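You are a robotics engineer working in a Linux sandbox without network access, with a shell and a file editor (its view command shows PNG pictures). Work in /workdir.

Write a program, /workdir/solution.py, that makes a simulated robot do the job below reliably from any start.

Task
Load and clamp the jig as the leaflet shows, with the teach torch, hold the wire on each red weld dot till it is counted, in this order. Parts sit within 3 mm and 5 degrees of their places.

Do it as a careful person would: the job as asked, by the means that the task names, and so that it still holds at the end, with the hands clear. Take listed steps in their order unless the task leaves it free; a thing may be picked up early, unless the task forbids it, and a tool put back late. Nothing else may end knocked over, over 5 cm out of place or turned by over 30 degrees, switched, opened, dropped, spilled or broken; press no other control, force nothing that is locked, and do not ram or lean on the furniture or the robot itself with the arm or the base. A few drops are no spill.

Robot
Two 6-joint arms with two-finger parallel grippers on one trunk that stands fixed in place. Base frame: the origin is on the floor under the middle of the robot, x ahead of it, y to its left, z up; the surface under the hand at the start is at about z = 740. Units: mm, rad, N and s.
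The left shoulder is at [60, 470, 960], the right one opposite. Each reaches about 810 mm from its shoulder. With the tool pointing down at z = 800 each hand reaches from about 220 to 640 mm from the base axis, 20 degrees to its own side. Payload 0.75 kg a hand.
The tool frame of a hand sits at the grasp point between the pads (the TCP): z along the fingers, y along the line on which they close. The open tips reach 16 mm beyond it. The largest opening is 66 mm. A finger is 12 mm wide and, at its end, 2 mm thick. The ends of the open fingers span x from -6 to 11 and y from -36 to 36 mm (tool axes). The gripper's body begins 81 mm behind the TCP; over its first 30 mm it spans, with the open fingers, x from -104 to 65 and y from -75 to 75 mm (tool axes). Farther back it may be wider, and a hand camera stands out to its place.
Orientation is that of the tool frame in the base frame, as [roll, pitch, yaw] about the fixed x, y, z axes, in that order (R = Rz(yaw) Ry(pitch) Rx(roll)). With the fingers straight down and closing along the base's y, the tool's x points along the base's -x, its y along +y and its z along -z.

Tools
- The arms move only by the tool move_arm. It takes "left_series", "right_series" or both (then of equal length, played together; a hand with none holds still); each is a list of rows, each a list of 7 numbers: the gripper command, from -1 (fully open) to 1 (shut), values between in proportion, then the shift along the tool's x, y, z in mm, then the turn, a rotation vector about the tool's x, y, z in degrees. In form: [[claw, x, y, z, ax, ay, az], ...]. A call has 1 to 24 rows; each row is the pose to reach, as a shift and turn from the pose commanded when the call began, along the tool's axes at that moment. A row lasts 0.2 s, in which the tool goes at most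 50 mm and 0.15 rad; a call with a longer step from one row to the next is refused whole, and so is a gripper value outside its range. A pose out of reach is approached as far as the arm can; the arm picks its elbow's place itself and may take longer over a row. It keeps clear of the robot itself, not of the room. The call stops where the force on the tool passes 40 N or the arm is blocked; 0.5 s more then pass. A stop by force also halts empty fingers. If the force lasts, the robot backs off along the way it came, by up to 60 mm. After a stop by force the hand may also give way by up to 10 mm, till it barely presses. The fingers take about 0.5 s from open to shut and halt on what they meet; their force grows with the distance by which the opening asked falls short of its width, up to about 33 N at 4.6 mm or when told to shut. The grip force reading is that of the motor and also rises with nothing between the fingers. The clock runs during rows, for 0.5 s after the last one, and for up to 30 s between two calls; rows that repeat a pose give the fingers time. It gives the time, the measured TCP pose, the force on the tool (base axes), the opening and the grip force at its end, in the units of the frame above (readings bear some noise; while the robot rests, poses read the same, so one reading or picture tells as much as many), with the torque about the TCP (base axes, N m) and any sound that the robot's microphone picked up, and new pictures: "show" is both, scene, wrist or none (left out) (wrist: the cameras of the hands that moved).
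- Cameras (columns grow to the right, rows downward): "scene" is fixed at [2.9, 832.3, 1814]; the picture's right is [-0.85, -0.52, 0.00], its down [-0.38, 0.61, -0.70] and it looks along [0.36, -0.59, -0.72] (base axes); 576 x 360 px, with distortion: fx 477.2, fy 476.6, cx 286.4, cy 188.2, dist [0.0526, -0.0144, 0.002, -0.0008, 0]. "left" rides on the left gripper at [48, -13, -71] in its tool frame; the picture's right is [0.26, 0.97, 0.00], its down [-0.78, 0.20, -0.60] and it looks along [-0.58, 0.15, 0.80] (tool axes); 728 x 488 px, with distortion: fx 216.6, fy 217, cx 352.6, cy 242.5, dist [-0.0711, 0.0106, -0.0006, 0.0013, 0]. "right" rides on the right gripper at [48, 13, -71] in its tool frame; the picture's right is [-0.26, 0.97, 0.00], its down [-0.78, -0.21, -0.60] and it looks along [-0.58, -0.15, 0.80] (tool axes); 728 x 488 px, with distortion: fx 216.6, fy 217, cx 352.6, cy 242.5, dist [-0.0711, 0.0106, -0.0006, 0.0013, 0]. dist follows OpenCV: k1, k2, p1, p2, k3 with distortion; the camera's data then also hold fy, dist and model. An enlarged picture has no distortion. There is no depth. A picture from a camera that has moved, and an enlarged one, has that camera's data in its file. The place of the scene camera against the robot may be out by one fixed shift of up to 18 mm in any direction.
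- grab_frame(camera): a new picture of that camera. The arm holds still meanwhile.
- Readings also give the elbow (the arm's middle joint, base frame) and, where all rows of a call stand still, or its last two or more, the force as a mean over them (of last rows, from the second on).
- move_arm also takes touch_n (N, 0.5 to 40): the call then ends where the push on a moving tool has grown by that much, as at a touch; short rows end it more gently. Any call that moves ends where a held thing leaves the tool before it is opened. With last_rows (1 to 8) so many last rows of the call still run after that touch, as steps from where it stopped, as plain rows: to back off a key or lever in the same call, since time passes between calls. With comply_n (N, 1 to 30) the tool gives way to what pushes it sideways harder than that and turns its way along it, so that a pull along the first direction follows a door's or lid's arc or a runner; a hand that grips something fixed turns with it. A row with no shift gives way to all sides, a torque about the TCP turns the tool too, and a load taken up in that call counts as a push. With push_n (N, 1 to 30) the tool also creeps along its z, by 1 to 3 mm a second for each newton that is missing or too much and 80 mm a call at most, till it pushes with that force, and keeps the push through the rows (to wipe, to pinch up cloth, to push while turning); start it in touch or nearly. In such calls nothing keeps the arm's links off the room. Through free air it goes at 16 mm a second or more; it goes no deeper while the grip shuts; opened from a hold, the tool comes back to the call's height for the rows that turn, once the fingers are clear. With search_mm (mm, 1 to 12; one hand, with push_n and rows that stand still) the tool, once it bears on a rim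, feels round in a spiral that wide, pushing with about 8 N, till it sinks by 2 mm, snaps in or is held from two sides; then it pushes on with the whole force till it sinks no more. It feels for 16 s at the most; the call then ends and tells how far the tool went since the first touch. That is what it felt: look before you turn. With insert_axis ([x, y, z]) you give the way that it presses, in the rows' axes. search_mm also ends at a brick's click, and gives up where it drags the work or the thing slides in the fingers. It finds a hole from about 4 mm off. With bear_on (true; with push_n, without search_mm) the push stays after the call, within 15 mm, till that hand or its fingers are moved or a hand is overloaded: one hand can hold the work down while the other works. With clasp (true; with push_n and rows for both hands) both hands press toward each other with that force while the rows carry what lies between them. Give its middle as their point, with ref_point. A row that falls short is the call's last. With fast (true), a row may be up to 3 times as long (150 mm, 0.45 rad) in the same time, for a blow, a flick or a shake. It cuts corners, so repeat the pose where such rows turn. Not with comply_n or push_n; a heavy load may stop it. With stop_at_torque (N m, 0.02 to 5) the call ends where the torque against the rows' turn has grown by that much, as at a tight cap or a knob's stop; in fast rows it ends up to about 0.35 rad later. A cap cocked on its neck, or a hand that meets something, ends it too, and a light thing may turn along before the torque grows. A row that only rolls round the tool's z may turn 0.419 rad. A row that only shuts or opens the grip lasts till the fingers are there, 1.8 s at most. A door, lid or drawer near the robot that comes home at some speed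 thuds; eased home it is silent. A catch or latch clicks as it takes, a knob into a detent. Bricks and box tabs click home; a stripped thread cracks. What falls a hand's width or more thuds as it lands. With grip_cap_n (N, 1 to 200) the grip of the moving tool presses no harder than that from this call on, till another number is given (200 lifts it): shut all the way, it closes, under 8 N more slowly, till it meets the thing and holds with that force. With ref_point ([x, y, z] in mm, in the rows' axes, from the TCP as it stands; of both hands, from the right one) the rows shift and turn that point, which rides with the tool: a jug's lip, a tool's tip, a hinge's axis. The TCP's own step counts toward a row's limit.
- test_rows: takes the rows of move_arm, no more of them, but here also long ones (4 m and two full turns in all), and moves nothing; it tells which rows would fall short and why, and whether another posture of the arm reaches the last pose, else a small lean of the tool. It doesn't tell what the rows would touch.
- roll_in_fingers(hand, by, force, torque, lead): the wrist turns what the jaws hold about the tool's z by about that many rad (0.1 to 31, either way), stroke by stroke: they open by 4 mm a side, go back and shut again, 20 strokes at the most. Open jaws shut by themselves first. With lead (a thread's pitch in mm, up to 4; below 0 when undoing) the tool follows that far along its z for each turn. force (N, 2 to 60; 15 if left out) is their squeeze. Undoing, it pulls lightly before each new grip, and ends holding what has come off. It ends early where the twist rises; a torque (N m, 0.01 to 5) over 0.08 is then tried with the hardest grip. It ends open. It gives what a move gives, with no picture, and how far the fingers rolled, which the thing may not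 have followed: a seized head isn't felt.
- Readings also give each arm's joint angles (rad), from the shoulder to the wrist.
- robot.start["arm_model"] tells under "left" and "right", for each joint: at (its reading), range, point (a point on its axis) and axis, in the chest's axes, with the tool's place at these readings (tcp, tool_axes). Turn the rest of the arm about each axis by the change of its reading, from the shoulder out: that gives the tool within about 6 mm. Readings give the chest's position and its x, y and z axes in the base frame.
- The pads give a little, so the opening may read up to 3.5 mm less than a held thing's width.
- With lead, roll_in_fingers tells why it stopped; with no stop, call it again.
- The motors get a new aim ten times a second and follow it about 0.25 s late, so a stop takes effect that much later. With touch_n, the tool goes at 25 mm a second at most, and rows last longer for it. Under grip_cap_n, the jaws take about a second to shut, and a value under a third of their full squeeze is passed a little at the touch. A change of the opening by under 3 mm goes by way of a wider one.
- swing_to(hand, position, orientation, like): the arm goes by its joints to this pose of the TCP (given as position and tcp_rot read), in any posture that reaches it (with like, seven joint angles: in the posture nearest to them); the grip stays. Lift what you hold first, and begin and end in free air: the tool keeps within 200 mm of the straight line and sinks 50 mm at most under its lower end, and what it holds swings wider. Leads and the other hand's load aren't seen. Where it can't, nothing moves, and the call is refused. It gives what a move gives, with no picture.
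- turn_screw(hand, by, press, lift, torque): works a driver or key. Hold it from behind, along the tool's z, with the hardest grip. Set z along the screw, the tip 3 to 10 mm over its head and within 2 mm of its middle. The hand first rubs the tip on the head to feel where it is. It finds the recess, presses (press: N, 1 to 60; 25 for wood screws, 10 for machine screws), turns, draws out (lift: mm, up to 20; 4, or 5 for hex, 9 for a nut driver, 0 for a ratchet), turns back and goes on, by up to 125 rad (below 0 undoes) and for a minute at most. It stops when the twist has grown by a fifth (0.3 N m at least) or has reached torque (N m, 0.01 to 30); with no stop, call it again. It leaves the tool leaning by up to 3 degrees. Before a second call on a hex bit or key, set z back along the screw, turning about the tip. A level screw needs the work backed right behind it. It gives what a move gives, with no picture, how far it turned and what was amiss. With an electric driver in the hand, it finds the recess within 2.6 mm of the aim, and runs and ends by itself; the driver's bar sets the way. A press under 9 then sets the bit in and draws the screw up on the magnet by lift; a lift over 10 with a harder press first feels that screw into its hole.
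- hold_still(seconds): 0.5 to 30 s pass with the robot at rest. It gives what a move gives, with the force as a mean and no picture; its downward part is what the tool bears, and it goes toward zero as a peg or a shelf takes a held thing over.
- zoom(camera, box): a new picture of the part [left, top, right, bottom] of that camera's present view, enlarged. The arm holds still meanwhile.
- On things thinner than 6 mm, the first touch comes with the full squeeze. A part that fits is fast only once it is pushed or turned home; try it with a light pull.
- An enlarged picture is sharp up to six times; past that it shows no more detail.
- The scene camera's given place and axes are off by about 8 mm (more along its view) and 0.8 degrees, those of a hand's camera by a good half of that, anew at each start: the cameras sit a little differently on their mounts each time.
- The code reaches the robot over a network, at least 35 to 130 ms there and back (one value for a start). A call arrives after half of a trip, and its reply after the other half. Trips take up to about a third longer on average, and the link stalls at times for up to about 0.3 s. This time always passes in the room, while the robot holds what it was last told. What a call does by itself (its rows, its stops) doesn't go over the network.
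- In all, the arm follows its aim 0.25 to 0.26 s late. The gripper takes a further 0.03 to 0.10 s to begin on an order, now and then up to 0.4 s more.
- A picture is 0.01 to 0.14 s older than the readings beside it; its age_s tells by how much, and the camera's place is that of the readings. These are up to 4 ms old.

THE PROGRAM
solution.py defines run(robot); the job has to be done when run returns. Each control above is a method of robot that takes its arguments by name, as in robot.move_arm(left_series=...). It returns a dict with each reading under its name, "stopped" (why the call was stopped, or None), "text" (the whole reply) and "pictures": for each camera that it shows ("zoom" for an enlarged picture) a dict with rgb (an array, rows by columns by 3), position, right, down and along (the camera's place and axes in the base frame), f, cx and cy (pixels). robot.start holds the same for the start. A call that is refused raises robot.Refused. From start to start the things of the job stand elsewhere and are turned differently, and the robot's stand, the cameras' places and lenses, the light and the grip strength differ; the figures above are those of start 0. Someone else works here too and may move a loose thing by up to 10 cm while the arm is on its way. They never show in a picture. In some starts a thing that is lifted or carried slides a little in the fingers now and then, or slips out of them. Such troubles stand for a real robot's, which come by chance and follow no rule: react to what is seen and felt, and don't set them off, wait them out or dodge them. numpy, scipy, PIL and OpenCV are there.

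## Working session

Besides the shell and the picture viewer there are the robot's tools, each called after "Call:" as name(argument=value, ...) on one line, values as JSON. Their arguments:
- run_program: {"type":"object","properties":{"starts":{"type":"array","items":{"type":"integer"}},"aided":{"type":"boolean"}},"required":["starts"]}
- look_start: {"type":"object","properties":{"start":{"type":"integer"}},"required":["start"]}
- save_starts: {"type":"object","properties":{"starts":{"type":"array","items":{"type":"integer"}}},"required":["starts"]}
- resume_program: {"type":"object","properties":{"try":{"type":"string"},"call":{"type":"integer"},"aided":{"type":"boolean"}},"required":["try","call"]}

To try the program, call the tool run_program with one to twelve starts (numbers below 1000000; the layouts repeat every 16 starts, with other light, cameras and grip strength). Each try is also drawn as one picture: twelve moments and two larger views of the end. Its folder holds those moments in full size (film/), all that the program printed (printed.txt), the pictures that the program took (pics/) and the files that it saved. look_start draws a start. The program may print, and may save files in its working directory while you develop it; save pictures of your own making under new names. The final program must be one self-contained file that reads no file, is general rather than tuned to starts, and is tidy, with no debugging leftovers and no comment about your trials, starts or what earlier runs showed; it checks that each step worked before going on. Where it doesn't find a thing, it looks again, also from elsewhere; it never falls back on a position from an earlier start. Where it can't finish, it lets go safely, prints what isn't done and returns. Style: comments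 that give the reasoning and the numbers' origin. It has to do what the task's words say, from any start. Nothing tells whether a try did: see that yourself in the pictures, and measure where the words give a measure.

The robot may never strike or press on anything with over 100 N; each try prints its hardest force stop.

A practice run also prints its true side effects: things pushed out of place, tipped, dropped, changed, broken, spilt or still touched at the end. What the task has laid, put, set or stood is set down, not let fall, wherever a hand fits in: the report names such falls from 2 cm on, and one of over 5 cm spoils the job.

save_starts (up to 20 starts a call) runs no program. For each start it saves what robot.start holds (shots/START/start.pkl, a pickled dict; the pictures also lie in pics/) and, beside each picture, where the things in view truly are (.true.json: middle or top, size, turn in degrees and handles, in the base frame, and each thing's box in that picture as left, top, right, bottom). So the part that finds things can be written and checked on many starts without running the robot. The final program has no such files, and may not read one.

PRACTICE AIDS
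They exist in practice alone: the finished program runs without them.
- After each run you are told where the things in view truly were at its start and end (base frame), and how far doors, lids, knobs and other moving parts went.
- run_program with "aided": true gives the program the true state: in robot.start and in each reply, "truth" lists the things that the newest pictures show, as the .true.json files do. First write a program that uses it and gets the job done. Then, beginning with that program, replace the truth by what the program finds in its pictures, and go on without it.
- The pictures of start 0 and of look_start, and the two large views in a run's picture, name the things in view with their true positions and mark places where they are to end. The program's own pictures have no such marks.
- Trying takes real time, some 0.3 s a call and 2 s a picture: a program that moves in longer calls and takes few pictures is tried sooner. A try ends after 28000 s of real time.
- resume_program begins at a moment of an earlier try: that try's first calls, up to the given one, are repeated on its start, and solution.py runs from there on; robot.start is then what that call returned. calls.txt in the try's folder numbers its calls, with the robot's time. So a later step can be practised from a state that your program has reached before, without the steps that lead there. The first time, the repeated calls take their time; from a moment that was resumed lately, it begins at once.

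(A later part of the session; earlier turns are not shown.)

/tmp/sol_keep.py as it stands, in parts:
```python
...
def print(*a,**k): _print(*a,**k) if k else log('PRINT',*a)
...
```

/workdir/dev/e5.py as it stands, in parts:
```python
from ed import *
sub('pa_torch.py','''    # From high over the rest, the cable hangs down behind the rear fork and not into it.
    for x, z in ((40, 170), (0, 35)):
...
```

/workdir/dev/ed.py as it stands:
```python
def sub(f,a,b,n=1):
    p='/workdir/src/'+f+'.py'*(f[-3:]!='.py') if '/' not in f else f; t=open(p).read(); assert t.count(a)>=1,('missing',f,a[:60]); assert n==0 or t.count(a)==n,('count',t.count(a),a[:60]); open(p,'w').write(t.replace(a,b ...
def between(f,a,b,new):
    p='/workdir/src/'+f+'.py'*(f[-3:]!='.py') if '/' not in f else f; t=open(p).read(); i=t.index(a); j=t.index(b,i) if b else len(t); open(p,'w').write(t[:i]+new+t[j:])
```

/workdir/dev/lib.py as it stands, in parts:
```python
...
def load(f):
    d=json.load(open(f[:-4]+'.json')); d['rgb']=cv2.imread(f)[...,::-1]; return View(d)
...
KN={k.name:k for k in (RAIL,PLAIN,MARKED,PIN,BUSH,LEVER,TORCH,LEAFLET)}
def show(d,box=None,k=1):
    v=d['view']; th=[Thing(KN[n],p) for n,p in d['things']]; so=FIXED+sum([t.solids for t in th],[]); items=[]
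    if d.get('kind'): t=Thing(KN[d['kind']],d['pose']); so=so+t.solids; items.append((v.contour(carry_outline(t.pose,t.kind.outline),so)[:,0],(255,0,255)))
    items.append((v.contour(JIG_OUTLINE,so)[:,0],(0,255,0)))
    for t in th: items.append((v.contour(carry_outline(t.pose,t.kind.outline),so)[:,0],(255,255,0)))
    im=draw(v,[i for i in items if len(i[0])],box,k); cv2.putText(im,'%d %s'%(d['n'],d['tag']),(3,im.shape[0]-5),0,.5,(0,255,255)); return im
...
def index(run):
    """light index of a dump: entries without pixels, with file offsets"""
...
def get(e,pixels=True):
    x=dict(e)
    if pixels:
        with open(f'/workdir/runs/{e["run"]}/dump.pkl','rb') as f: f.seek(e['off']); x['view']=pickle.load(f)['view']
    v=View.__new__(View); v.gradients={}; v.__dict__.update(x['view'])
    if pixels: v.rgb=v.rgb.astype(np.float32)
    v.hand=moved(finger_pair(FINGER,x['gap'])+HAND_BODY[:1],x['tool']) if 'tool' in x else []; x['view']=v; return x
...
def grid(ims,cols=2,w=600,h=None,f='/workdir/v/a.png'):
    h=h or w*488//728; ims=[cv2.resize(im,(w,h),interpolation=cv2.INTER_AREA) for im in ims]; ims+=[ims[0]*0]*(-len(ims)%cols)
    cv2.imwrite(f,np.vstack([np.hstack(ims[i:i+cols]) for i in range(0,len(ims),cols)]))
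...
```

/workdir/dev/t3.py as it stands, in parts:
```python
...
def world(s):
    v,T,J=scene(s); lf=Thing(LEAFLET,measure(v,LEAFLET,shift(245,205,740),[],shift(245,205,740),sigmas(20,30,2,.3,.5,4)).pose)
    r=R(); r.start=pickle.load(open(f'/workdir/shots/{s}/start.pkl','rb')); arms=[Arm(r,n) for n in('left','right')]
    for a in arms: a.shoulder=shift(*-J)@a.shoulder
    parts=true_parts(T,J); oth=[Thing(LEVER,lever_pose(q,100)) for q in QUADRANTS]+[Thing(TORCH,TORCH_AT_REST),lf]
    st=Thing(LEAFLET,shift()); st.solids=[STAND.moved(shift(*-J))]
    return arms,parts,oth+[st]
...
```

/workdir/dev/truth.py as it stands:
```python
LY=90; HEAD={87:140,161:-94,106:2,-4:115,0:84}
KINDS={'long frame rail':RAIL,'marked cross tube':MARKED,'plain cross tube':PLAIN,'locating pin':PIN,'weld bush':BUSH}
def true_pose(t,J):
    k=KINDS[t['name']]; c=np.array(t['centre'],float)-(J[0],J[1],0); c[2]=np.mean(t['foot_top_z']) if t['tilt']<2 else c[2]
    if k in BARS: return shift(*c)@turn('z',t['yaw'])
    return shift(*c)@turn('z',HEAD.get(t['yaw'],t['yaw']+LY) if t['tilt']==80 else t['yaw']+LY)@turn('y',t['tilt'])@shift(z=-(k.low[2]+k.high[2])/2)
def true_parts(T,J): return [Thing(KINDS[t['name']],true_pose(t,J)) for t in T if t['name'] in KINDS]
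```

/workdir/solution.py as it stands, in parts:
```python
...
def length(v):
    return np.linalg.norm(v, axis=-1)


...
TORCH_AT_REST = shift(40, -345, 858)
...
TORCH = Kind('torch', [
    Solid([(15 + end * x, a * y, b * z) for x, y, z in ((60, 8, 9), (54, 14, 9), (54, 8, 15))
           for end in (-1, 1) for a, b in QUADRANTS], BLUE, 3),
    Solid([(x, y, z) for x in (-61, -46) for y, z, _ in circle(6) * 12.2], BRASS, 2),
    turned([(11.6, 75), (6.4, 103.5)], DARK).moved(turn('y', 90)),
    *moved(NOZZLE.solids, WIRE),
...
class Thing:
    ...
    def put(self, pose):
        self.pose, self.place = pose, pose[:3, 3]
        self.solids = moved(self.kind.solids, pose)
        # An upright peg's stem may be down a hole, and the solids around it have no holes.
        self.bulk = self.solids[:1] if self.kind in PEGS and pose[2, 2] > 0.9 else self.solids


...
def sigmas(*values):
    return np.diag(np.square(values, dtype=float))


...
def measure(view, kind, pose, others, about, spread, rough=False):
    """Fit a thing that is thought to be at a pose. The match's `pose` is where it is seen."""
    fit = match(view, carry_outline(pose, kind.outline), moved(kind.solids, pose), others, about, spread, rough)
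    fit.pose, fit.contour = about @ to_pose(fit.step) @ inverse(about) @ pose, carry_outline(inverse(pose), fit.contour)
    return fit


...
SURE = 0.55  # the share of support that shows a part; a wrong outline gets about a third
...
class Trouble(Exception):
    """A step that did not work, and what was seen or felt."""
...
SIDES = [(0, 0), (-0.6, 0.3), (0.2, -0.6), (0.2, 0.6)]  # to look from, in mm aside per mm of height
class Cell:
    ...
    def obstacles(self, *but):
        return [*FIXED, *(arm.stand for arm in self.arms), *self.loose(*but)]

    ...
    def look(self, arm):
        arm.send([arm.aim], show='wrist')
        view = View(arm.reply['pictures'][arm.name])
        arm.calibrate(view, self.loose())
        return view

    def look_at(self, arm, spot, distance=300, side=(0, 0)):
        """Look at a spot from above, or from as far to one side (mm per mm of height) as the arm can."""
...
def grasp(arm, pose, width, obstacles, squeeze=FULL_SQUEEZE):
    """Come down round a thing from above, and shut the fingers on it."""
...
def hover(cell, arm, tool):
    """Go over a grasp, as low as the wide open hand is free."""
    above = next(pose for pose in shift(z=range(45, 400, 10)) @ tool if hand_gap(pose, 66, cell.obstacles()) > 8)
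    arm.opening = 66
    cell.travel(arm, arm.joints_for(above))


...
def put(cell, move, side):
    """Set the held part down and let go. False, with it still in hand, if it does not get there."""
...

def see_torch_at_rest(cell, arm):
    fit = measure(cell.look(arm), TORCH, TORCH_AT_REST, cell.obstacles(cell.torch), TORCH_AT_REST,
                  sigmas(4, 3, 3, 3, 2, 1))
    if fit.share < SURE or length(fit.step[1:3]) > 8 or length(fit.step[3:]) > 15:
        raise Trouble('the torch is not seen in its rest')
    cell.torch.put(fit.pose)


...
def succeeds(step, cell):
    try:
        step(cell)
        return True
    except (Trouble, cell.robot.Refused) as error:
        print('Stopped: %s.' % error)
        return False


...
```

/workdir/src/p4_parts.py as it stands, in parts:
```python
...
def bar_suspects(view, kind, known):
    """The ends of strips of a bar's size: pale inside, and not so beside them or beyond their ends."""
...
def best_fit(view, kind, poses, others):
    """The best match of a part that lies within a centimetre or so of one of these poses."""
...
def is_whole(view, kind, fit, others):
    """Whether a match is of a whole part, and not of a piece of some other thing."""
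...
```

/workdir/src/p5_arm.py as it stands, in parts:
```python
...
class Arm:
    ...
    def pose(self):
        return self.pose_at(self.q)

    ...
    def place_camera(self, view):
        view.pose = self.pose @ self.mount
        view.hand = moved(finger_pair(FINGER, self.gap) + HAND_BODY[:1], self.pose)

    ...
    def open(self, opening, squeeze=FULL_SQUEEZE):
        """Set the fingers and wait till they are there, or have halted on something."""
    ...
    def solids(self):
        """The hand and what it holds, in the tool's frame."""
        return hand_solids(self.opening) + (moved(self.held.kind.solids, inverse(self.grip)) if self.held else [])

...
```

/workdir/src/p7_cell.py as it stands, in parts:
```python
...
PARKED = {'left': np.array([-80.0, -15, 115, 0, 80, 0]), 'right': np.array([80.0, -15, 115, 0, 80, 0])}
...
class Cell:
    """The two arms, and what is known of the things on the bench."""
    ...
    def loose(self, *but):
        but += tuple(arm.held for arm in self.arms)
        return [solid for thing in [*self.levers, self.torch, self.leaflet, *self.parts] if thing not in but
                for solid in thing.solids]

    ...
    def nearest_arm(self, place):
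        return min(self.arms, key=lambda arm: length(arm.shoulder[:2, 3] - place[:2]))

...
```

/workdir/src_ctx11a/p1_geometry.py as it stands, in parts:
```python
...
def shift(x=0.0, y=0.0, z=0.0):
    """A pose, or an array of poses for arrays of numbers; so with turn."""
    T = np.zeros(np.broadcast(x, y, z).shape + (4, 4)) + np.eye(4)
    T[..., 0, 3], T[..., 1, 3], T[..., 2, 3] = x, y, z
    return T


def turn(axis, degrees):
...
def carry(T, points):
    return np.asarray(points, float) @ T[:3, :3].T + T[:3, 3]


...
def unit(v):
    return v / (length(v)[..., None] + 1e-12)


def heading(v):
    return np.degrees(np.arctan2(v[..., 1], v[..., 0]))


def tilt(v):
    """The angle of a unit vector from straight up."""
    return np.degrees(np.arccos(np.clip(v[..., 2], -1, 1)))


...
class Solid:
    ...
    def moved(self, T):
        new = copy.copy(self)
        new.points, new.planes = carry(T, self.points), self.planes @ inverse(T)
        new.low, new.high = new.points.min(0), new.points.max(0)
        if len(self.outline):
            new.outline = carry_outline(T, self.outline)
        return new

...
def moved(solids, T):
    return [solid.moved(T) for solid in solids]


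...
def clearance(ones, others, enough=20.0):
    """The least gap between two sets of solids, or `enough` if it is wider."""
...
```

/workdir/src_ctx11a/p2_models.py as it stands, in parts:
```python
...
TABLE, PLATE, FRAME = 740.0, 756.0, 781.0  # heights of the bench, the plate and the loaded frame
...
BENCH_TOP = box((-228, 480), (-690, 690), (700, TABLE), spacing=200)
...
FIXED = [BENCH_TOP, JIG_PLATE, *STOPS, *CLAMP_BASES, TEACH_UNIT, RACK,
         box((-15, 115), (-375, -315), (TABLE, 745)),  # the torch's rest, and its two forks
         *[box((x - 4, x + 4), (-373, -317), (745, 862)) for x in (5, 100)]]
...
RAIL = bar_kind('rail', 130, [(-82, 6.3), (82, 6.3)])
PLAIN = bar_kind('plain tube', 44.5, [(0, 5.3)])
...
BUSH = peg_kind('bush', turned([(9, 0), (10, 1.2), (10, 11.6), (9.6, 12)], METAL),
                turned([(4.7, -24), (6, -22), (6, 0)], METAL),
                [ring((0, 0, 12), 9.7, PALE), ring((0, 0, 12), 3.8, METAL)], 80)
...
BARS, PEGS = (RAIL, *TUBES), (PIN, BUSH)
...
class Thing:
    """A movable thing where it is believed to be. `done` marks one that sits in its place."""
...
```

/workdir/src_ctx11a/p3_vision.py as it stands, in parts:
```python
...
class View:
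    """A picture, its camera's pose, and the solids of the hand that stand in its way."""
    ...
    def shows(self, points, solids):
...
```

```bash
cd /workdir/dev; export OMP_NUM_THREADS=1 OPENBLAS_NUM_THREADS=1; cat > e.py <<'E'
from ed import *
sub('pa_torch',"""    fit = measure(cell.look(arm), TORCH, TORCH_AT_REST, cell.obstacles(cell.torch), TORCH_AT_REST,
                  sigmas(4, 3, 3, 3, 2, 1))
    if fit.share < SURE or length(fit.step[1:3]) > 8 or length(fit.step[3:]) > 15:
        raise Trouble('the torch is not seen in its rest')
    cell.torch.put(fit.pose)
""","""    \"\"\"Measure the torch from where the hand is, else from one side after another.\"\"\"
    for side in [None, *SIDES]:
        view = cell.look_at(arm, TORCH_AT_REST[:3, 3], 220, side) if side else cell.look(arm)
        fit = measure(view, TORCH, TORCH_AT_REST, cell.obstacles(cell.torch), TORCH_AT_REST, sigmas(4, 3, 3, 3, 2, 1))
        if fit.share > SURE and length(fit.step[1:3]) < 8 and length(fit.step[3:]) < 15:
            return cell.torch.put(fit.pose)
    raise Trouble('the torch is not seen in its rest')
""")
sub('pa_torch',"""    see_torch_at_rest(cell, arm)
    grasp(""","""    see_torch_at_rest(cell, arm)
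    hover(cell, arm, torch.pose @ grip)
    grasp(""")
sub('pa_torch',"""    except (Trouble, cell.robot.Refused) as error:
""","""    except Exception as error:  # whatever has gone wrong, the hands still have to let go safely
""")
E
python e.py; ./build; python -m pyflakes ../solution.py 2>&1 | head; awk 'length>125' ../solution.py | wc -l; sed -n 1,45p ../solution.py; cat ../src/p9_clamps.py; ./build full; python mock.py 12 CT >/tmp/m.txt 2>&1; ./lg /tmp/mock12 | grep "TORCH\|PRINT\|END\|Error"
```

```text
python3.13: No module named pyflakes
0
"""Load and clamp the weld jig, then teach its four weld dots with the torch.

The leaflet's order is: two rails, three cross tubes (marked ones at the ends, marks up),
three pins, four bushes, four clamps. The teach unit adds: wire on the dot, nozzle down, 1 s.

The arms' readings are degrees off, but the fits are half a millimetre. So all work is done in
the jig's frame: each hand picture is matched to a model of the jig, which calibrates the arm
as it goes, and each part is measured before it is gripped and again in the fingers.

Units are mm and degrees. A pose is a 4 x 4 matrix. The jig's frame has its origin on the floor
under the middle of the plate, x away from the robot, y along the rails.
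"""
import copy
import itertools

import cv2
import numpy as np
from scipy.optimize import least_squares
from scipy.spatial import ConvexHull
from scipy.spatial.transform import Rotation


# ------------------------------------------------------------------ poses and solids

def shift(x=0.0, y=0.0, z=0.0):
    """A pose, or an array of poses for arrays of numbers; so with turn."""
    T = np.zeros(np.broadcast(x, y, z).shape + (4, 4)) + np.eye(4)
    T[..., 0, 3], T[..., 1, 3], T[..., 2, 3] = x, y, z
    return T


def turn(axis, degrees):
    i, j = {'x': (1, 2), 'y': (2, 0), 'z': (0, 1)}[axis]
    T = np.zeros(np.shape(degrees) + (4, 4)) + np.eye(4)
    T[..., i, i] = T[..., j, j] = np.cos(np.radians(degrees))
    T[..., j, i] = np.sin(np.radians(degrees))
    T[..., i, j] = -T[..., j, i]
    return T


inverse = np.linalg.inv


def carry(T, points):
    return np.asarray(points, float) @ T[:3, :3].T + T[:3, 3]


# ------------------------------------------------------------------ shutting the clamps

def read_lever(cell, arm, view, k):
    """The angle by which a clamp is seen to be open."""
    lever, quadrant = cell.levers[k], QUADRANTS[k]
    close = cell.enlarge(arm.name, view, carry(lever_pose(quadrant, 0), box((-75, 55), (-20, 20), (-30, 75)).points))
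    poses = lever_pose(quadrant, np.arange(0, LEVER_OPEN + 1, 10))
    fit = max((measure(close, LEVER, pose, cell.obstacles(lever), pose, sigmas(1, 1, 1, 0.3, 3, 0.3)) for pose in poses),
              key=lambda fit: fit.evidence)
    if fit.share < 0.6:
        raise Trouble("a clamp's handle is not seen")
    angle = -to_step(inverse(poses[0]) @ fit.pose)[4]
    lever.put(lever_pose(quadrant, angle))
    return angle


# In a stretched arm the friction of shoulder and elbow adds up to a reading of over 40 N, which
# stops the call, if they turn opposite ways. So in a stroke the elbow turns along with the shoulder.
ELBOW_SHARE = 0.25
# Where a lever can be held (x and z in its frame), its width there, and the angle to take it to.
# The soft wrist trails by some 10 degrees of the lever's turn, so the handle is taken beyond shut.
HANDLE, PAD = [(-6.6, 54, 16.5, -10), (-5.2, 42, 16.5, -10)], [(40.5, -5, 13, 25)]


def plan_stroke(arm, quadrant, place, start, obstacles):
    """The cost, the arm, its tool's poses and the place, to turn a lever that it holds at that place.

    Handle and pad are round, so the fingers may close on them from any side, and the lever can
    swing between the pads. The wrist only rises or sinks, and the hand swings from it.
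    """
    def tool(angle, lean):
        return lever_pose(quadrant, angle) @ shift(x, 0, z) @ turn('z', spin) @ hold(0, 0, lean, 4)

    def elbow(angle, lean):
        return arm.joints_for(tool(angle, lean))[..., 1:3] @ (-ELBOW_SHARE, 1)

    x, z, width, end = place
    angles, step = np.linspace(start, end, 2 + int((start - end) / 4), retstep=True)
    spin, lean = combinations(range(0, 360, 15), range(-160, 161, 3))
    kept, strokes = elbow(start, lean), [tool(start, lean)]
    costs = np.sin(np.radians(spin)) ** 2 + 0.3 * (end > 0)
    for angle in angles[1:]:
        lean = lean + step * np.cos(np.radians(spin))
        for _ in range(4):
            miss, slope = elbow(angle, lean) - kept, elbow(angle, lean + 0.5) - elbow(angle, lean - 0.5)
            lean = lean - np.clip(miss * slope / (slope ** 2 + 0.01), -2, 2)
        strokes.append(tool(angle, lean))
        costs += miss ** 2 / 10
    strokes, best = np.stack(strokes, 1), (np.inf,)
    costs += reach_cost(arm, strokes).mean(1)
    # The lever's other end is in the way too; only at the ends of the stroke do the fingers open.
    far_end = [solid for solid in LEVER.solids if solid.distance(np.array([x, 0, z])) > 25]
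    checks = [(0, 8), (-1, 8)] + [(k, 0) for k in range(3, len(angles) - 1, 3)]
    for i in np.argsort(costs):
        for k, wider in checks:
            if costs[i] < best[0]:
                around = obstacles + moved(far_end, lever_pose(quadrant, angles[k]))
                costs[i] += 2 * crowding(strokes[i, k], width + wider, around) / len(checks)
        if costs[i] < best[0]:
            best = costs[i], arm, strokes[i], place
    return best if len(best) > 1 else None


def swing_lever(cell, lever, arm, tools, width):
    """Grip a lever, lightly so that it can swing, and take it along these tool poses or till it clicks."""
    hover(cell, arm, tools[0])
    cell.look(arm)
    grasp(arm, tools[0], width, cell.obstacles(lever), 14)
    for pace in (0.35, 0.2, 0.15):
        path = arm.joints_for(tools[length(tools[:, :3, 3] - arm.pose[:3, 3]).argmin():])
        path[:, 2] = ELBOW_SHARE * path[:, 1]
        arm.goal = arm.q
        if (arm.follow(subdivide([arm.q, *path - path[0] + arm.q], pace), free=False)
                or arm.reply.get('heard') or 'left the tool' in arm.reply['stopped']):
            break
    arm.open(roomy_opening(arm.pose, width, cell.obstacles(lever)))
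    rise(arm, 70)


def shut_clamp(cell, k):
    lever, quadrant = cell.levers[k], QUADRANTS[k]
    arm, angles = cell.nearest_arm(lever.place), []
    for side in ((0, 0), (0, 0.4), (0, -0.4), (-0.4, 0)) * 2:
        try:
            angle = read_lever(cell, arm, cell.look_at(arm, lever.place, 240, side), k)
            if angle < 3:
                return
            # An open handle may be at the end of the arm's reach; the pad then brings it up.
            strokes = [plan_stroke(other, quadrant, place, angle, cell.obstacles(lever))
                       for place in (HANDLE + PAD if angle > 60 else HANDLE) for other in cell.arms]
            strokes = sorted(filter(None, strokes), key=lambda stroke: stroke[0])
            if not strokes:
                raise Trouble('no hand can get at a clamp')
            # Where a stroke has left the lever as it was, the next best one is tried.
            _, arm, tools, (_, _, width, end) = strokes[sum(abs(angle - old) < 8 for old in angles) % len(strokes)]
            angles.append(angle)
            swing_lever(cell, lever, arm, tools, width)
            lever.put(lever_pose(quadrant, max(end, 0)))
        except Trouble as error:
            print('Trying again: %s.' % error)
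            recover(cell)
    raise Trouble('a clamp does not shut')


def shut_clamps(cell):
    """The farthest first, since a shut clamp's handle stands in the way."""
    places = [lever.place for lever in cell.levers]
    for k in np.argsort([-length(cell.nearest_arm(place).shoulder[:3, 3] - place) for place in places]):
        shut_clamp(cell, k)
22 PRINT Stopped: the scene camera does not show the jig.
24 PRINT Not done: finding the jig, loading the jig, shutting the clamps, teaching the weld dots.
24 END 35.6 [1] 6 244 MB
```

```bash
cd /workdir/dev; export OMP_NUM_THREADS=1 OPENBLAS_NUM_THREADS=1; ./build full; sed -i 's/for side in \[None, \*SIDES\]:/for side in SIDES[1:]:/' ../solution.py; (python mock.py 12 LCT >/tmp/m.txt 2>&1 & sleep 8; ./build full; python mock.py 11 LCT >/tmp/m2.txt 2>&1; wait); for k in 12 11; do tail -2 /tmp/m.txt; ./lg /tmp/mock$k | grep "TORCH\|PRINT\|END\|Error"; done; ./build; tail -3 ../solution.py; wc ../solution.py
```

```text
end [0, 115, 205, 455, 435, 317, 222, 160, 223, 109, 91, 109] 722
320 PRINT Stopped: no picture shows the next rail.
321 PRINT Not done: loading the jig, shutting the clamps, teaching the weld dots.
321 END 722.4000000000003 [15] 110 716 MB
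end [0, 115, 205, 455, 435, 317, 222, 160, 223, 109, 91, 109] 722
537 TORCH [3.5 0 12 0 180 0] [(-74.0, 24.0), (-56.0, 24.0), (-116.0, 24.0), (-62.0, 24.0)]
540 TORCH seen c(0.57 0.0) 0.90 [0 0 .2 -.1 -.1 0] 
773 PRINT Stopped: only 0 dots are counted.
783 TORCH seen c(0.57 0.1) 0.90 [0 -.1 -3.2 0 -.1 0] 
785 PRINT Not done: teaching the weld dots.
785 END 1066.800000000001 [77 3] 252 712 MB
              if not succeeds(step[0], cell)]
    print('Not done: %s.' % ', '.join(name for _, name in steps) if steps
          else 'The jig is loaded and clamped, and all four dots are counted.')
  2175  14860 109780 ../solution.py
```

```bash
cd /workdir/dev; ./lg /tmp/mock12 | cut -c1-330 | head -40; sed -n 1,60p mock.py | cut -c1-220; cat scenes.py | cut -c1-200
```

```text
17 spot left c(0.71 1.8) zooms 8 bu[-20 -66] bu[131 -133] bu[29 -80] ma[97 291] ra[-38 209]
28 spot right c(0.73 1.5) zooms 5 pi[-172 -203] pi[-129 -268] pi[-154 -160]
40 spot left c(0.53 0.3) zooms 4 ma[-53 298]
58 spot left c(0.69 1.1) zooms 3
72 spot left c(- 0.0) zooms 3 pl[41 414]
77 spot left c(0.69 0.5) zooms 3 bu[-88 77]
112 MOVE bush [29 -80 780] tilt 0 r+10 -> [-165 -90 764] cost 7
117 exam c(0.74 0.1) 0.93 mv 0.1 
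128 grip c(- 0.0) 0.91/2 mv 0.3 [-164.8 -90.3 778.7] 
132 MOVE bush [-20 -66 780] tilt 0 r-0 -> [-165 0 764] cost 7
136 exam c(0.77 0.0) 0.91 mv 0.1 
147 grip c(0.76 0.1) 0.91/2 mv 0.4 [-164.9 .1 778.7] 
151 MOVE bush [-88 77 780] tilt 0 l+20 -> [-165 90 764] cost 7
156 exam c(0.75 0.2) 0.95 mv 0.3 
166 grip c(- 0.0) 0.94/2 mv 0.4 [-164.7 90.3 778.6] 
170 MOVE rail [-38 209 752] tilt 0 l-0@0 -> [-165 276 752] cost 19
174 exam c(0.74 0.2) 0.95 mv 0.8 
184 grip c(- 0.0) 0.95/2 mv 0.5 [-165.4 276 767.5] 
188 MOVE rail [-165 276 752] tilt 0 r-42@-45 -> [58 0 768] cost 12
193 exam c(- 0.0) 0.94 mv 0.5 
203 grip c(0.67 0.1) 0.94/2 mv 0.2 [57.5 .2 797.6] 
207 grip c(0.60 0.0) 0.93/2 mv 0.1 [57.3 .3 772.5] 
212 seat c(0.64 0.1) 0.96 mv 0.2 
320 spot left c(- 0.0) zooms 1
320 PRINT Stopped: no picture shows the next rail.
321 PRINT Not done: loading the jig, shutting the clamps, teaching the weld dots.
321 END 722.4000000000003 [15] 110 716 MB

# crude kinematic mock, only to catch python errors. usage: mock.py layout mode [slip call numbers]
import sys,os; sys.path.insert(0,'/workdir/dev')
import lib as M, numpy as np, pickle, cv2
from lib import shift,turn,inverse,carry,Thing,length,Rotation
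from t3 import world
class Mock:
    class Refused(Exception): pass
    def __init__(s,lay,slips=()):
        arms,s.parts,s.oth=world(lay); s.st=pickle.load(open(f'/workdir/shots/{lay}/start.pkl','rb')); s.J=M.SHOULDERS['left']@inverse(arms[0].shoulder); s.Ji=inverse(s.J)
        s.T={a.name:a.reading.copy() for a in arms}; s.gap={n:66. for n in s.T}; s.held={}; s.n=0; s.slips=slips; s.rng=np.random.default_rng(lay); s.carried=0; s.t=0
        s.mount={n:inverse(s.T[n])@M.View(s.st['pictures'][n]).pose for n in s.T}; s.start=s.rep(['left','right','scene'])
    def rep(s,cams=(),stopped=None):
        r=dict(stopped=stopped,text='',time=s.t,pictures={c:s.pic(c) for c in cams})
        for n,T in s.T.items(): r.update({n+'_position':T[:3,3].tolist(),n+'_tcp_rot':Rotation.from_matrix(T[:3,:3]).as_euler('xyz').tolist(),n+'_opening':s.gap[n],n+'_joint angles':[0]*7,n+'_contact_force':[0,0,0],n+'_g
        return r
    def pic(s,c,b=None):
        p=dict(s.st['pictures'][c]); P=M.View(p).pose if c=='scene' else s.T[c]@s.mount[c]
        p.update(position=P[:3,3],right=P[:3,0],down=P[:3,1],along=P[:3,2],dist=np.zeros(5)); h,w=p['rgb'].shape[:2]
        if b: k=w/(b[2]-b[0]); p.update(f=p['f']*k,fy=p['fy']*k,cx=(p['cx']-b[0])*k,cy=(p['cy']-b[1])*k)
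        v=M.View(p); v.pose=s.Ji@P; u=np.stack(np.meshgrid(np.arange(w),np.arange(h)),-1); R=(np.dstack([(u-v.middle)/v.focal,np.ones((h,w))])@v.pose[:3,:3].T).astype(np.float32)
        Z=np.full((h,w),1e9,np.float32); im=np.full((h,w,3),70.,np.float32)
        col={M.BRASS:(200,150,30),M.DARK:(62,62,66),M.BLUE:(50,110,230),M.RED:(210,30,30),M.SLATE:(80,100,125)}
        it=[(x,None,(190,150,100) if x is M.BENCH_TOP else (80,100,125) if x in M.FIXED[-3:] else None) for x in M.FIXED]+[(x,t,None) for t in s.parts+s.oth for x in t.solids]
        if c!='scene': it+=[(x,None,(25,25,25)) for x in M.moved(M.finger_pair(M.FINGER,s.gap[c])+M.finger_pair(M.FINGER_END,s.gap[c]),s.Ji@s.T[c])]
        for x,t,k in it:
            front=carry(inverse(v.pose),x.points)[:,2]>5
            if not front.any(): continue
            px=v.project(x.points); lo,hi=(np.clip(px.min(0)-8,0,v.size).astype(int),np.clip(px.max(0)+9,0,v.size).astype(int)) if front.all() else ((0,0),v.size)
            sl=np.s_[lo[1]:hi[1],lo[0]:hi[0]]; r=R[sl]
            if not r.size: continue
            rate=r@x.planes[:,:3].T.astype(np.float32)+1e-9; cr=-(x.planes@np.r_[v.eye,1]).astype(np.float32)/rate; en=np.where(rate<0,cr,-1e9); t0=en.max(-1); hit=(t0<np.where(rate>0,cr,1e9).min(-1))&(t0>0)&(t0<Z[sl])
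            nz=x.planes[en.argmax(-1)[hit],2][:,None]; k=k or (col.get(tuple(x.outline[0,4])) if len(x.outline) else None)
            C=np.array(k)*(.55+.45*np.maximum(nz,0)**3) if k else np.array((110,88,65))+np.array((100,122,145))*np.maximum(nz,0)**3
            if t and t.kind in M.BARS+(M.BUSH,):
                L=carry(inverse(t.pose),v.eye+r[hit]*t0[hit,None]); X,Y,Zz=abs(L[:,0]),L[:,1],L[:,2]
                C[(np.hypot(X-82*(t.kind is M.RAIL),Y)<{M.RAIL:6.3,M.BUSH:3.8}.get(t.kind,5.3))&(abs(Zz)>11.9)]=35
                if t.kind is M.MARKED: C[(Zz>12.4)&((np.hypot(X-40.5,Y)<3.5)|(abs(X-33)<1)&(abs(Y)<9))]=(210,30,30)
            im[sl][hit]=C; Z[sl][hit]=t0[hit]
        p['rgb']=np.clip(cv2.GaussianBlur(im,(0,0),.7)+s.rng.normal(0,1.5,(h,w,1)),0,255).astype(np.uint8); return p
    def drop(s,n):
        t,_=s.held.pop(n)
        if t.kind in(M.LEVER,M.TORCH): return
        near=[p for k,p in M.SLOTS if k is t.kind and M.distance_between(k,t.pose,p)<9]; t.put(near[0] if near else M.rested(t.kind,M.levelled(t.kind,t.pose))); return t
    def move_arm(s,show=None,**kw):
        n='left' if 'left_series' in kw else 'right'; rows=np.array(kw[n+'_series']); assert 1<=len(rows)<=24 and abs(rows[:,0]).max()<=1; s.t+=len(rows)*.2+.5
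        P=[np.eye(4)]+[M.to_pose(r[1:]) for r in rows]
        for a,b in zip(P,P[1:]): d=M.to_step(inverse(a)@b); assert length(d[:3])<=50 and length(d[3:])<=8.59,d
        s.T[n]=s.T[n]@P[-1]; T=s.Ji@s.T[n]; o=33*(1-rows[-1,0]); stop=None
        if n in s.held:
            t,g=s.held[n]
            if t.kind is M.LEVER: q=M.QUADRANTS[s.oth.index(t)]; t.put(min(M.lever_pose(q,np.arange(101)),key=lambda L:length(carry(L,g)-carry(T,(3.5,0,12)))))
            else: t.put(T@g)
            s.carried+=len(rows)>12
            if o>0: s.drop(n)
            elif len(rows)>12 and s.carried in s.slips and t in s.parts: t.put(t.pose@turn('x',90)); s.drop(n); stop='the held thing left the tool'
        elif o==0 and s.gap[n]>0:
            c=carry(T,(3.5,0,12)); t,x=min(((t,x) for t in s.parts+s.oth for x in t.solids),key=lambda p:p[1].distance(c))
            if x.distance(c)<1: s.held[n]=(t,carry(inverse(t.pose),c) if t.kind is M.LEVER else inverse(T)@t.pose); s.gap[n]=17 if t.kind is M.LEVER else (x.distance(c+np.outer(np.arange(-33,33,.5),T[:3,1]))<0).sum()/2
        if n not in s.held: s.gap[n]=o
        return s.rep([n] if show else [],stop)
import sys; sys.path.insert(0,'/workdir/dev')
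from lib import *
from layouts import things
def scene(s):
    T=things(s); J=np.array([t for t in T if t['name']=='small weld jig'][0]['centre']); J[2]=0
    v=View(pickle.load(open(f'/workdir/shots/{s}/start.pkl','rb'))['pictures']['scene']); v.pose=shift(*-J)@v.pose
    fit=match(v,JIG_OUTLINE,FIXED,[],v.pose,sigmas(10,10,12,.8,.8,.8)); v.pose=v.pose@inverse(to_pose(fit.step)); return v,T,J
if __name__=='__main__':
    ims=[]
    for s in range(16):
        v,T,J=scene(s); print(s,[(t['name'],np.array(t['centre'])-J,t['yaw'],t['size']) for t in T if t['name'] not in KINDS and 'clamp' not in t['name'] and 'jig' not in t['name'] and 'torch' not in 
        xs,ys=np.arange(520,-320,-3.),np.arange(760,-700,-3.); im=np.ascontiguousarray(from_above(v,740,xs,ys)[0][...,::-1].astype(np.uint8))
        P=lambda x,y:(int((760-y)/3),int((520-x)/3))
        cv2.line(im,P(225,450),P(245,20),(0,0,255)); cv2.line(im,P(370,-90),P(370,-315),(0,0,255)); cv2.line(im,P(-215,700),P(-215,-700),(0,255,0)); cv2.putText(im,str(s),(3,14),0,.5,(0,255,255)); ims
    sheet(ims,'/workdir/v/a.png',4)
```

```bash
cd /workdir/dev; export OMP_NUM_THREADS=1 OPENBLAS_NUM_THREADS=1; ./lg 019_start140 | cut -c1-330 | head -9; cat > x.py <<'E'
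from t3 import *
a,p,o=world(12)
for t in p:
    if t.kind is RAIL: print(t.place,heading(t.pose[:3,0]))
print(o[-2].place)
os.system('rm -rf /workdir/runs/mock12; ln -s /tmp/mock12 /workdir/runs/mock12; rm -f /tmp/mock12/index.pkl')
E=[e for e in index('mock12') if e['tag']!='zoom' and e['n']<112]
R=[e for e in index('019_start140') if e['tag']!='zoom'][:3]
grid([show(get(e)) for e in E[:6]+R],3,480)
os.system('rm /workdir/runs/mock12')
E
python x.py
```

```text
17 spot left c(0.70 5.4) zooms 7 bu[129 -131]T[-2.3 2.2 0] 0/0 bu[27 -77]T[-2.1 2.6 0] 0/0 bu[-21 -65]T[-1.2 1.3 0] 0/0
27 spot right c(0.81 5.4) zooms 5 pi[-172 -203]T[-.2 -.1 0] 0/0 pi[-130 -268]T[-.7 -.4 0] 0/0 pi[-154 -160]T[-.1 -.3 0] 0/0 ma[-54 297]T[-.5 -.7 0] 0/0 ra[-38 209]T[-.2 .1 0] 0/0
36 spot left c(0.66 1.1) zooms 3 ma[96 291]T[-.7 -.5 0] 0/0 pl[40 415]T[-.8 -.3 0] 0/0 ra[-114 465]T[.7 -.9 0] 0/0
74 spot right c(0.72 1.0) zooms 1 bu[-89 76]T[-.8 -1.2 0] 0/0
74 MOVE bush [27 -77 780] tilt 0 r+10 -> [-165 -90 764] cost 7
78 exam c(0.74 0.3) 0.90 mv 3.2 T[.2 .3 0] 0/0
93 grip c(0.77 0.7) 0.67/2 mv 1.3 [-166.4 -88.7 780.1] T[.6 .3 -1.4] 0/0
97 MOVE bush [-21 -65 780] tilt 0 r-0 -> [-165 0 764] cost 7
100 exam c(0.82 0.7) 0.82 mv 2.2 T[.1 -.6 0] 0/0
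[-38.  209.  752.5] 5.0
[-115.   466.   752.5] -52.0
[233.49 208.07 737.71]
```

View /workdir/v/a.png

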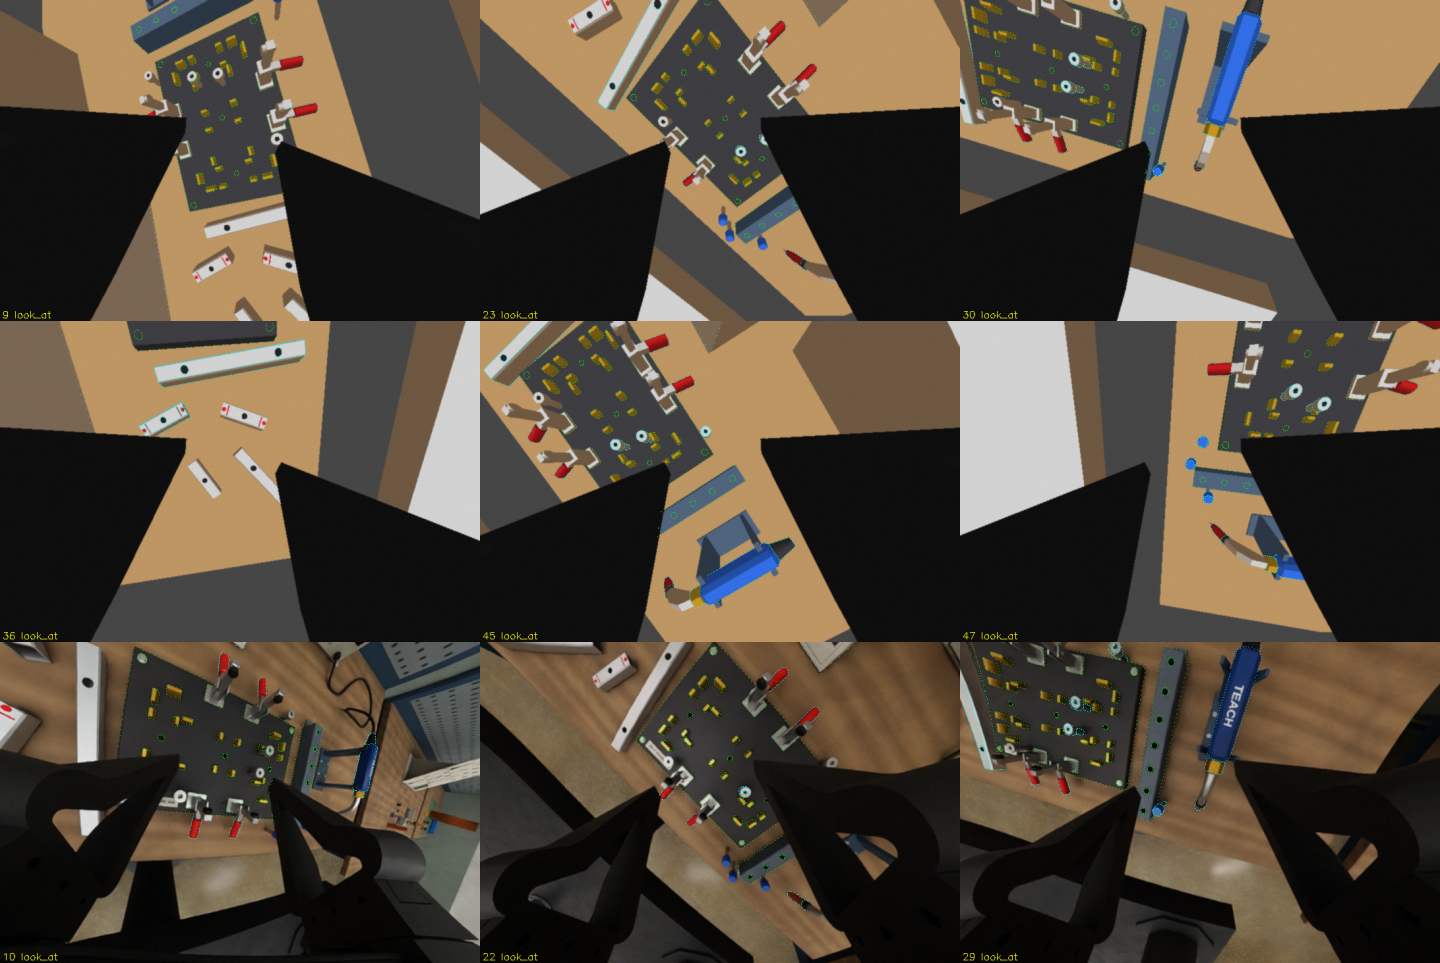

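```bash
cd /workdir/dev; export OMP_NUM_THREADS=1 OPENBLAS_NUM_THREADS=1; cat > x.py <<'E'
from t3 import *
a,p,o=world(12); T=[t for t in p if t.kind is RAIL][1]
os.system('rm -rf /workdir/runs/mock12; ln -s /tmp/mock12 /workdir/runs/mock12')
ims=[]
for e in index('mock12'):
    if e['side']!='left': continue
    d=get(e); v=d['view']; th=[Thing(KN[n],q) for n,q in d['things']]; known=[s for t in th for s in t.solids]
    b=T.solids[0].points; vis=v.shows(b[b[:,2]>b[:,2].mean()],known+FIXED).mean()
    if vis<.3: continue
    if e['tag']=='zoom':
        f=best_fit(v,RAIL,[T.pose],known+FIXED); print(e['n'],'zoom %.2f share %.2f'%(vis,f.share),is_whole(v,RAIL,f,known+FIXED))
    else:
        S=bar_suspects(v,RAIL,known); print(e['n'],'vis %.2f'%vis,v.eye,[s.mean(0)[:2] for s in S]); ims.append(show(d))
grid(ims[:9],3,480)
os.system('rm /workdir/runs/mock12')
E
python x.py
```

```text
36 vis 0.56 [   0.17  329.99 1057.54] []
39 zoom 0.49 share 0.93 False
40 zoom 0.49 share 0.89 False
69 vis 0.31 [-126.95  376.21  942.19] []
72 zoom 0.31 share 0.95 False
74 vis 0.49 [-150.25  200.4  1056.36] []
75 zoom 0.43 share 0.95 False
76 zoom 0.42 share 0.89 False
85 vis 0.65 [   0.42  520.82 1055.53] [array([-116.,  466.])]
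106 vis 0.60 [ 16.57 238.01 966.01] []
218 vis 0.58 [  -0.  330. 1056.] []
244 vis 0.31 [-127.04  376.24  942.07] []
246 vis 0.49 [-150.08  199.97 1056.  ] []
254 vis 0.65 [   0.16  520.16 1055.99] [array([-116.,  466.])]
275 vis 0.59 [ 16.25 237.91 966.17] []
286 vis 0.54 [-127.04  566.24  942.08] []
308 vis 0.35 [ 23.47 463.31 942.03] []
310 vis 0.67 [-133.86  107.94  972.01] []
319 vis 0.60 [ 23.48 386.86 942.07] [array([-114.,  464.])]
320 zoom 0.60 share 0.95 False
```

View /workdir/v/a.png

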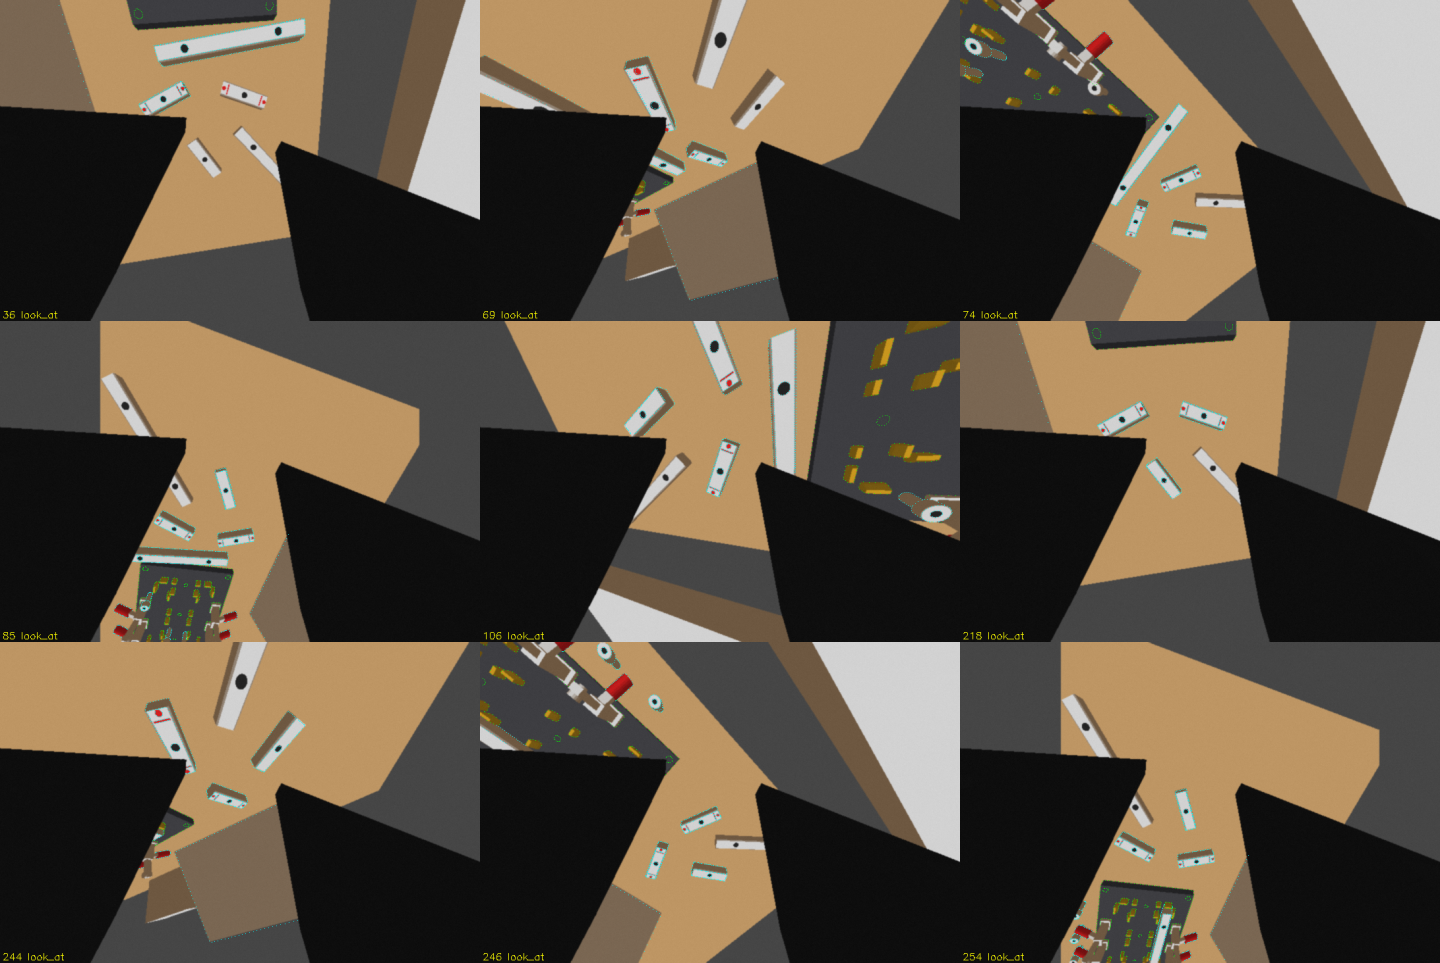

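```bash
cd /workdir/dev; export OMP_NUM_THREADS=1 OPENBLAS_NUM_THREADS=1; cat > cover.py <<'E'
from t3 import *
OLD=[(0, -330), (0, 330), (160, -160), (-150, -150), (0, 0), (150, 100), (0, -480), (-150, 200), (0, 520)]
NEW=OLD+[(-140,450),(-150,-420),(130,400)]
def views(lay,spots,looks):
    arms,parts,oth=world(lay); r=R(); r.start=pickle.load(open(f'/workdir/shots/{lay}/start.pkl','rb')); c=Cell(r); c.arms=arms; c.leaflet=oth[-2]; V=[]
    def travel(arm,g):
        for a in arms: a.q=g if a is arm else PARKED[a.name]
    def look(arm): v=View(r.start['pictures'][arm.name]); arm.place_camera(v); V.append(v)
    c.travel=travel; c.look=look; travel(None,0)
    for a in arms: c.look_at(a,(0,0,PLATE),300)
    for (i, spot), (j, side) in sorted(itertools.product(enumerate(spots), enumerate(SIDES)),key=lambda way: way[0][0] + way[1][0] * 6)[:looks]:
        c.look_at(c.nearest_arm(spot),(*spot,PLATE),230 if j else 300,side)
    return c,V
for lay in map(int,sys.argv[1:]):
  for name,spots,looks in (('old',OLD,30),('new20',NEW,20),('new48',NEW,48)):
    c,V=views(lay,spots,looks); obs=[s for s in FIXED if s is not BENCH_TOP]+c.loose(); out=[]
    for kind,need in ((RAIL,.75),(PLAIN,.99),(BUSH,.9)):
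        P=[shift(x,y,TABLE)@turn('z',w)@kind.rests[0] for x in range(-210,230,35) for y in range(-560,600,40) for w in (range(0,180,36) if kind in BARS else [0])]
        P=[p for p in P if min(length(a.shoulder[:2,3]-p[:2,3]) for a in c.arms)<720 and carry(p,kind.corners)[:,0].min()>-230 and clearance(moved(kind.solids,p),obs,3)>1]
        pts=np.array([carry(p,np.outer(np.linspace(-1,1,11),(kind.high[0]+(15 if kind is PLAIN else 0),0,0))+(0,0,kind.high[2])) for p in P]); F=pts.reshape(-1,3)
        vis=np.array([(v.shows(F,obs)&(tilt(unit(v.eye-F))<55)).reshape(-1,11).mean(1) for v in V]); n=(vis>need).sum(0)
        out.append('%s none %.1f%% one %.1f%%'%(kind.name,100*(n==0).mean(),100*(n==1).mean()))
        if name=='new48': out.append(str(sorted({tuple(map(int,p[:2,3])) for p,k in zip(P,n) if k==0})[:7]))
    print(lay,name,*out,flush=True)
E
(python cover.py 12 15 10 > /tmp/a.txt 2>&1 & python cover.py 0 11 7 > /tmp/b.txt 2>&1; wait); cat /tmp/a.txt /tmp/b.txt
```

```text
12 old rail none 13.4% one 20.7% plain tube none 6.9% one 17.1% bush none 0.7% one 7.1%
12 new20 rail none 14.7% one 20.5% plain tube none 8.9% one 17.7% bush none 1.5% one 7.5%
12 new48 rail none 7.7% one 11.4% [(-175, 40), (-175, 360), (70, -560), (105, -560), (105, -520), (105, -480), (140, -560)] plain tube none 3.8% one 7.3% [(70, -560), (105, -560), (140, -360), (175, -480), (175, -360), (175, -320), (210, -560)] bush none 0.0% one 0.7% []
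15 old rail none 3.9% one 18.7% plain tube none 1.5% one 14.5% bush none 0.3% one 4.2%
15 new20 rail none 1.5% one 13.5% plain tube none 0.9% one 10.6% bush none 0.0% one 1.7%
15 new48 rail none 1.2% one 7.3% [(-175, -560), (-175, -520), (105, -400), (140, -400), (175, -400), (175, -360), (210, -400)] plain tube none 0.6% one 4.2% [(105, -400), (140, -400), (140, -360), (210, -360)] bush none 0.0% one 0.3% []
10 old rail none 7.2% one 16.4% plain tube none 5.2% one 9.7% bush none 2.1% one 3.5%
10 new20 rail none 5.1% one 12.5% plain tube none 3.4% one 8.5% bush none 0.3% one 2.1%
10 new48 rail none 4.8% one 7.3% [(105, -560), (140, -560), (140, -480), (175, -560), (175, -520), (175, -480), (210, -560)] plain tube none 3.1% one 4.7% [(-175, 80), (105, -560), (140, -560), (140, -360), (175, -560), (175, -520), (175, -480)] bush none 0.3% one 0.7% [(210, -560)]
0 old rail none 10.3% one 18.9% plain tube none 5.1% one 16.5% bush none 0.7% one 3.9%
0 new20 rail none 8.3% one 18.1% plain tube none 5.6% one 13.4% bush none 0.4% one 3.6%
0 new48 rail none 6.0% one 8.2% [(35, -440), (70, -480), (105, -480), (140, -560), (140, -520), (140, -480), (140, 560)] plain tube none 3.6% one 7.5% [(-70, -320), (105, -520), (105, -480), (140, -560), (140, -520), (140, -480), (140, -360)] bush none 0.4% one 0.0% [(210, 560)]
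11 old rail none 11.6% one 17.7% plain tube none 7.8% one 13.6% bush none 2.1% one 6.4%
11 new20 rail none 6.2% one 16.8% plain tube none 5.8% one 10.7% bush none 1.8% one 2.9%
11 new48 rail none 5.6% one 5.5% [(105, -400), (140, -480), (140, -440), (140, -400), (140, -360), (175, -480), (175, -440)] plain tube none 4.4% one 3.2% [(105, -400), (140, -400), (140, -360), (140, -320), (175, -440), (175, -400), (175, -360)] bush none 1.1% one 0.7% [(175, -400), (210, -400), (210, -360)]
7 old rail none 13.7% one 16.7% plain tube none 9.8% one 11.4% bush none 2.9% one 5.0%
7 new20 rail none 14.1% one 15.1% plain tube none 9.3% one 11.4% bush none 2.5% one 4.0%
7 new48 rail none 11.9% one 8.5% [(-175, 360), (70, -560), (105, -560), (105, -520), (105, -480), (140, -560), (140, -520)] plain tube none 8.3% one 5.7% [(-175, 80), (105, -560), (140, -560), (140, -520), (140, -480), (140, -440), (140, -400)] bush none 2.2% one 1.4% [(175, -560), (175, -520), (175, -480), (210, -560), (210, -520), (210, -480)]
```

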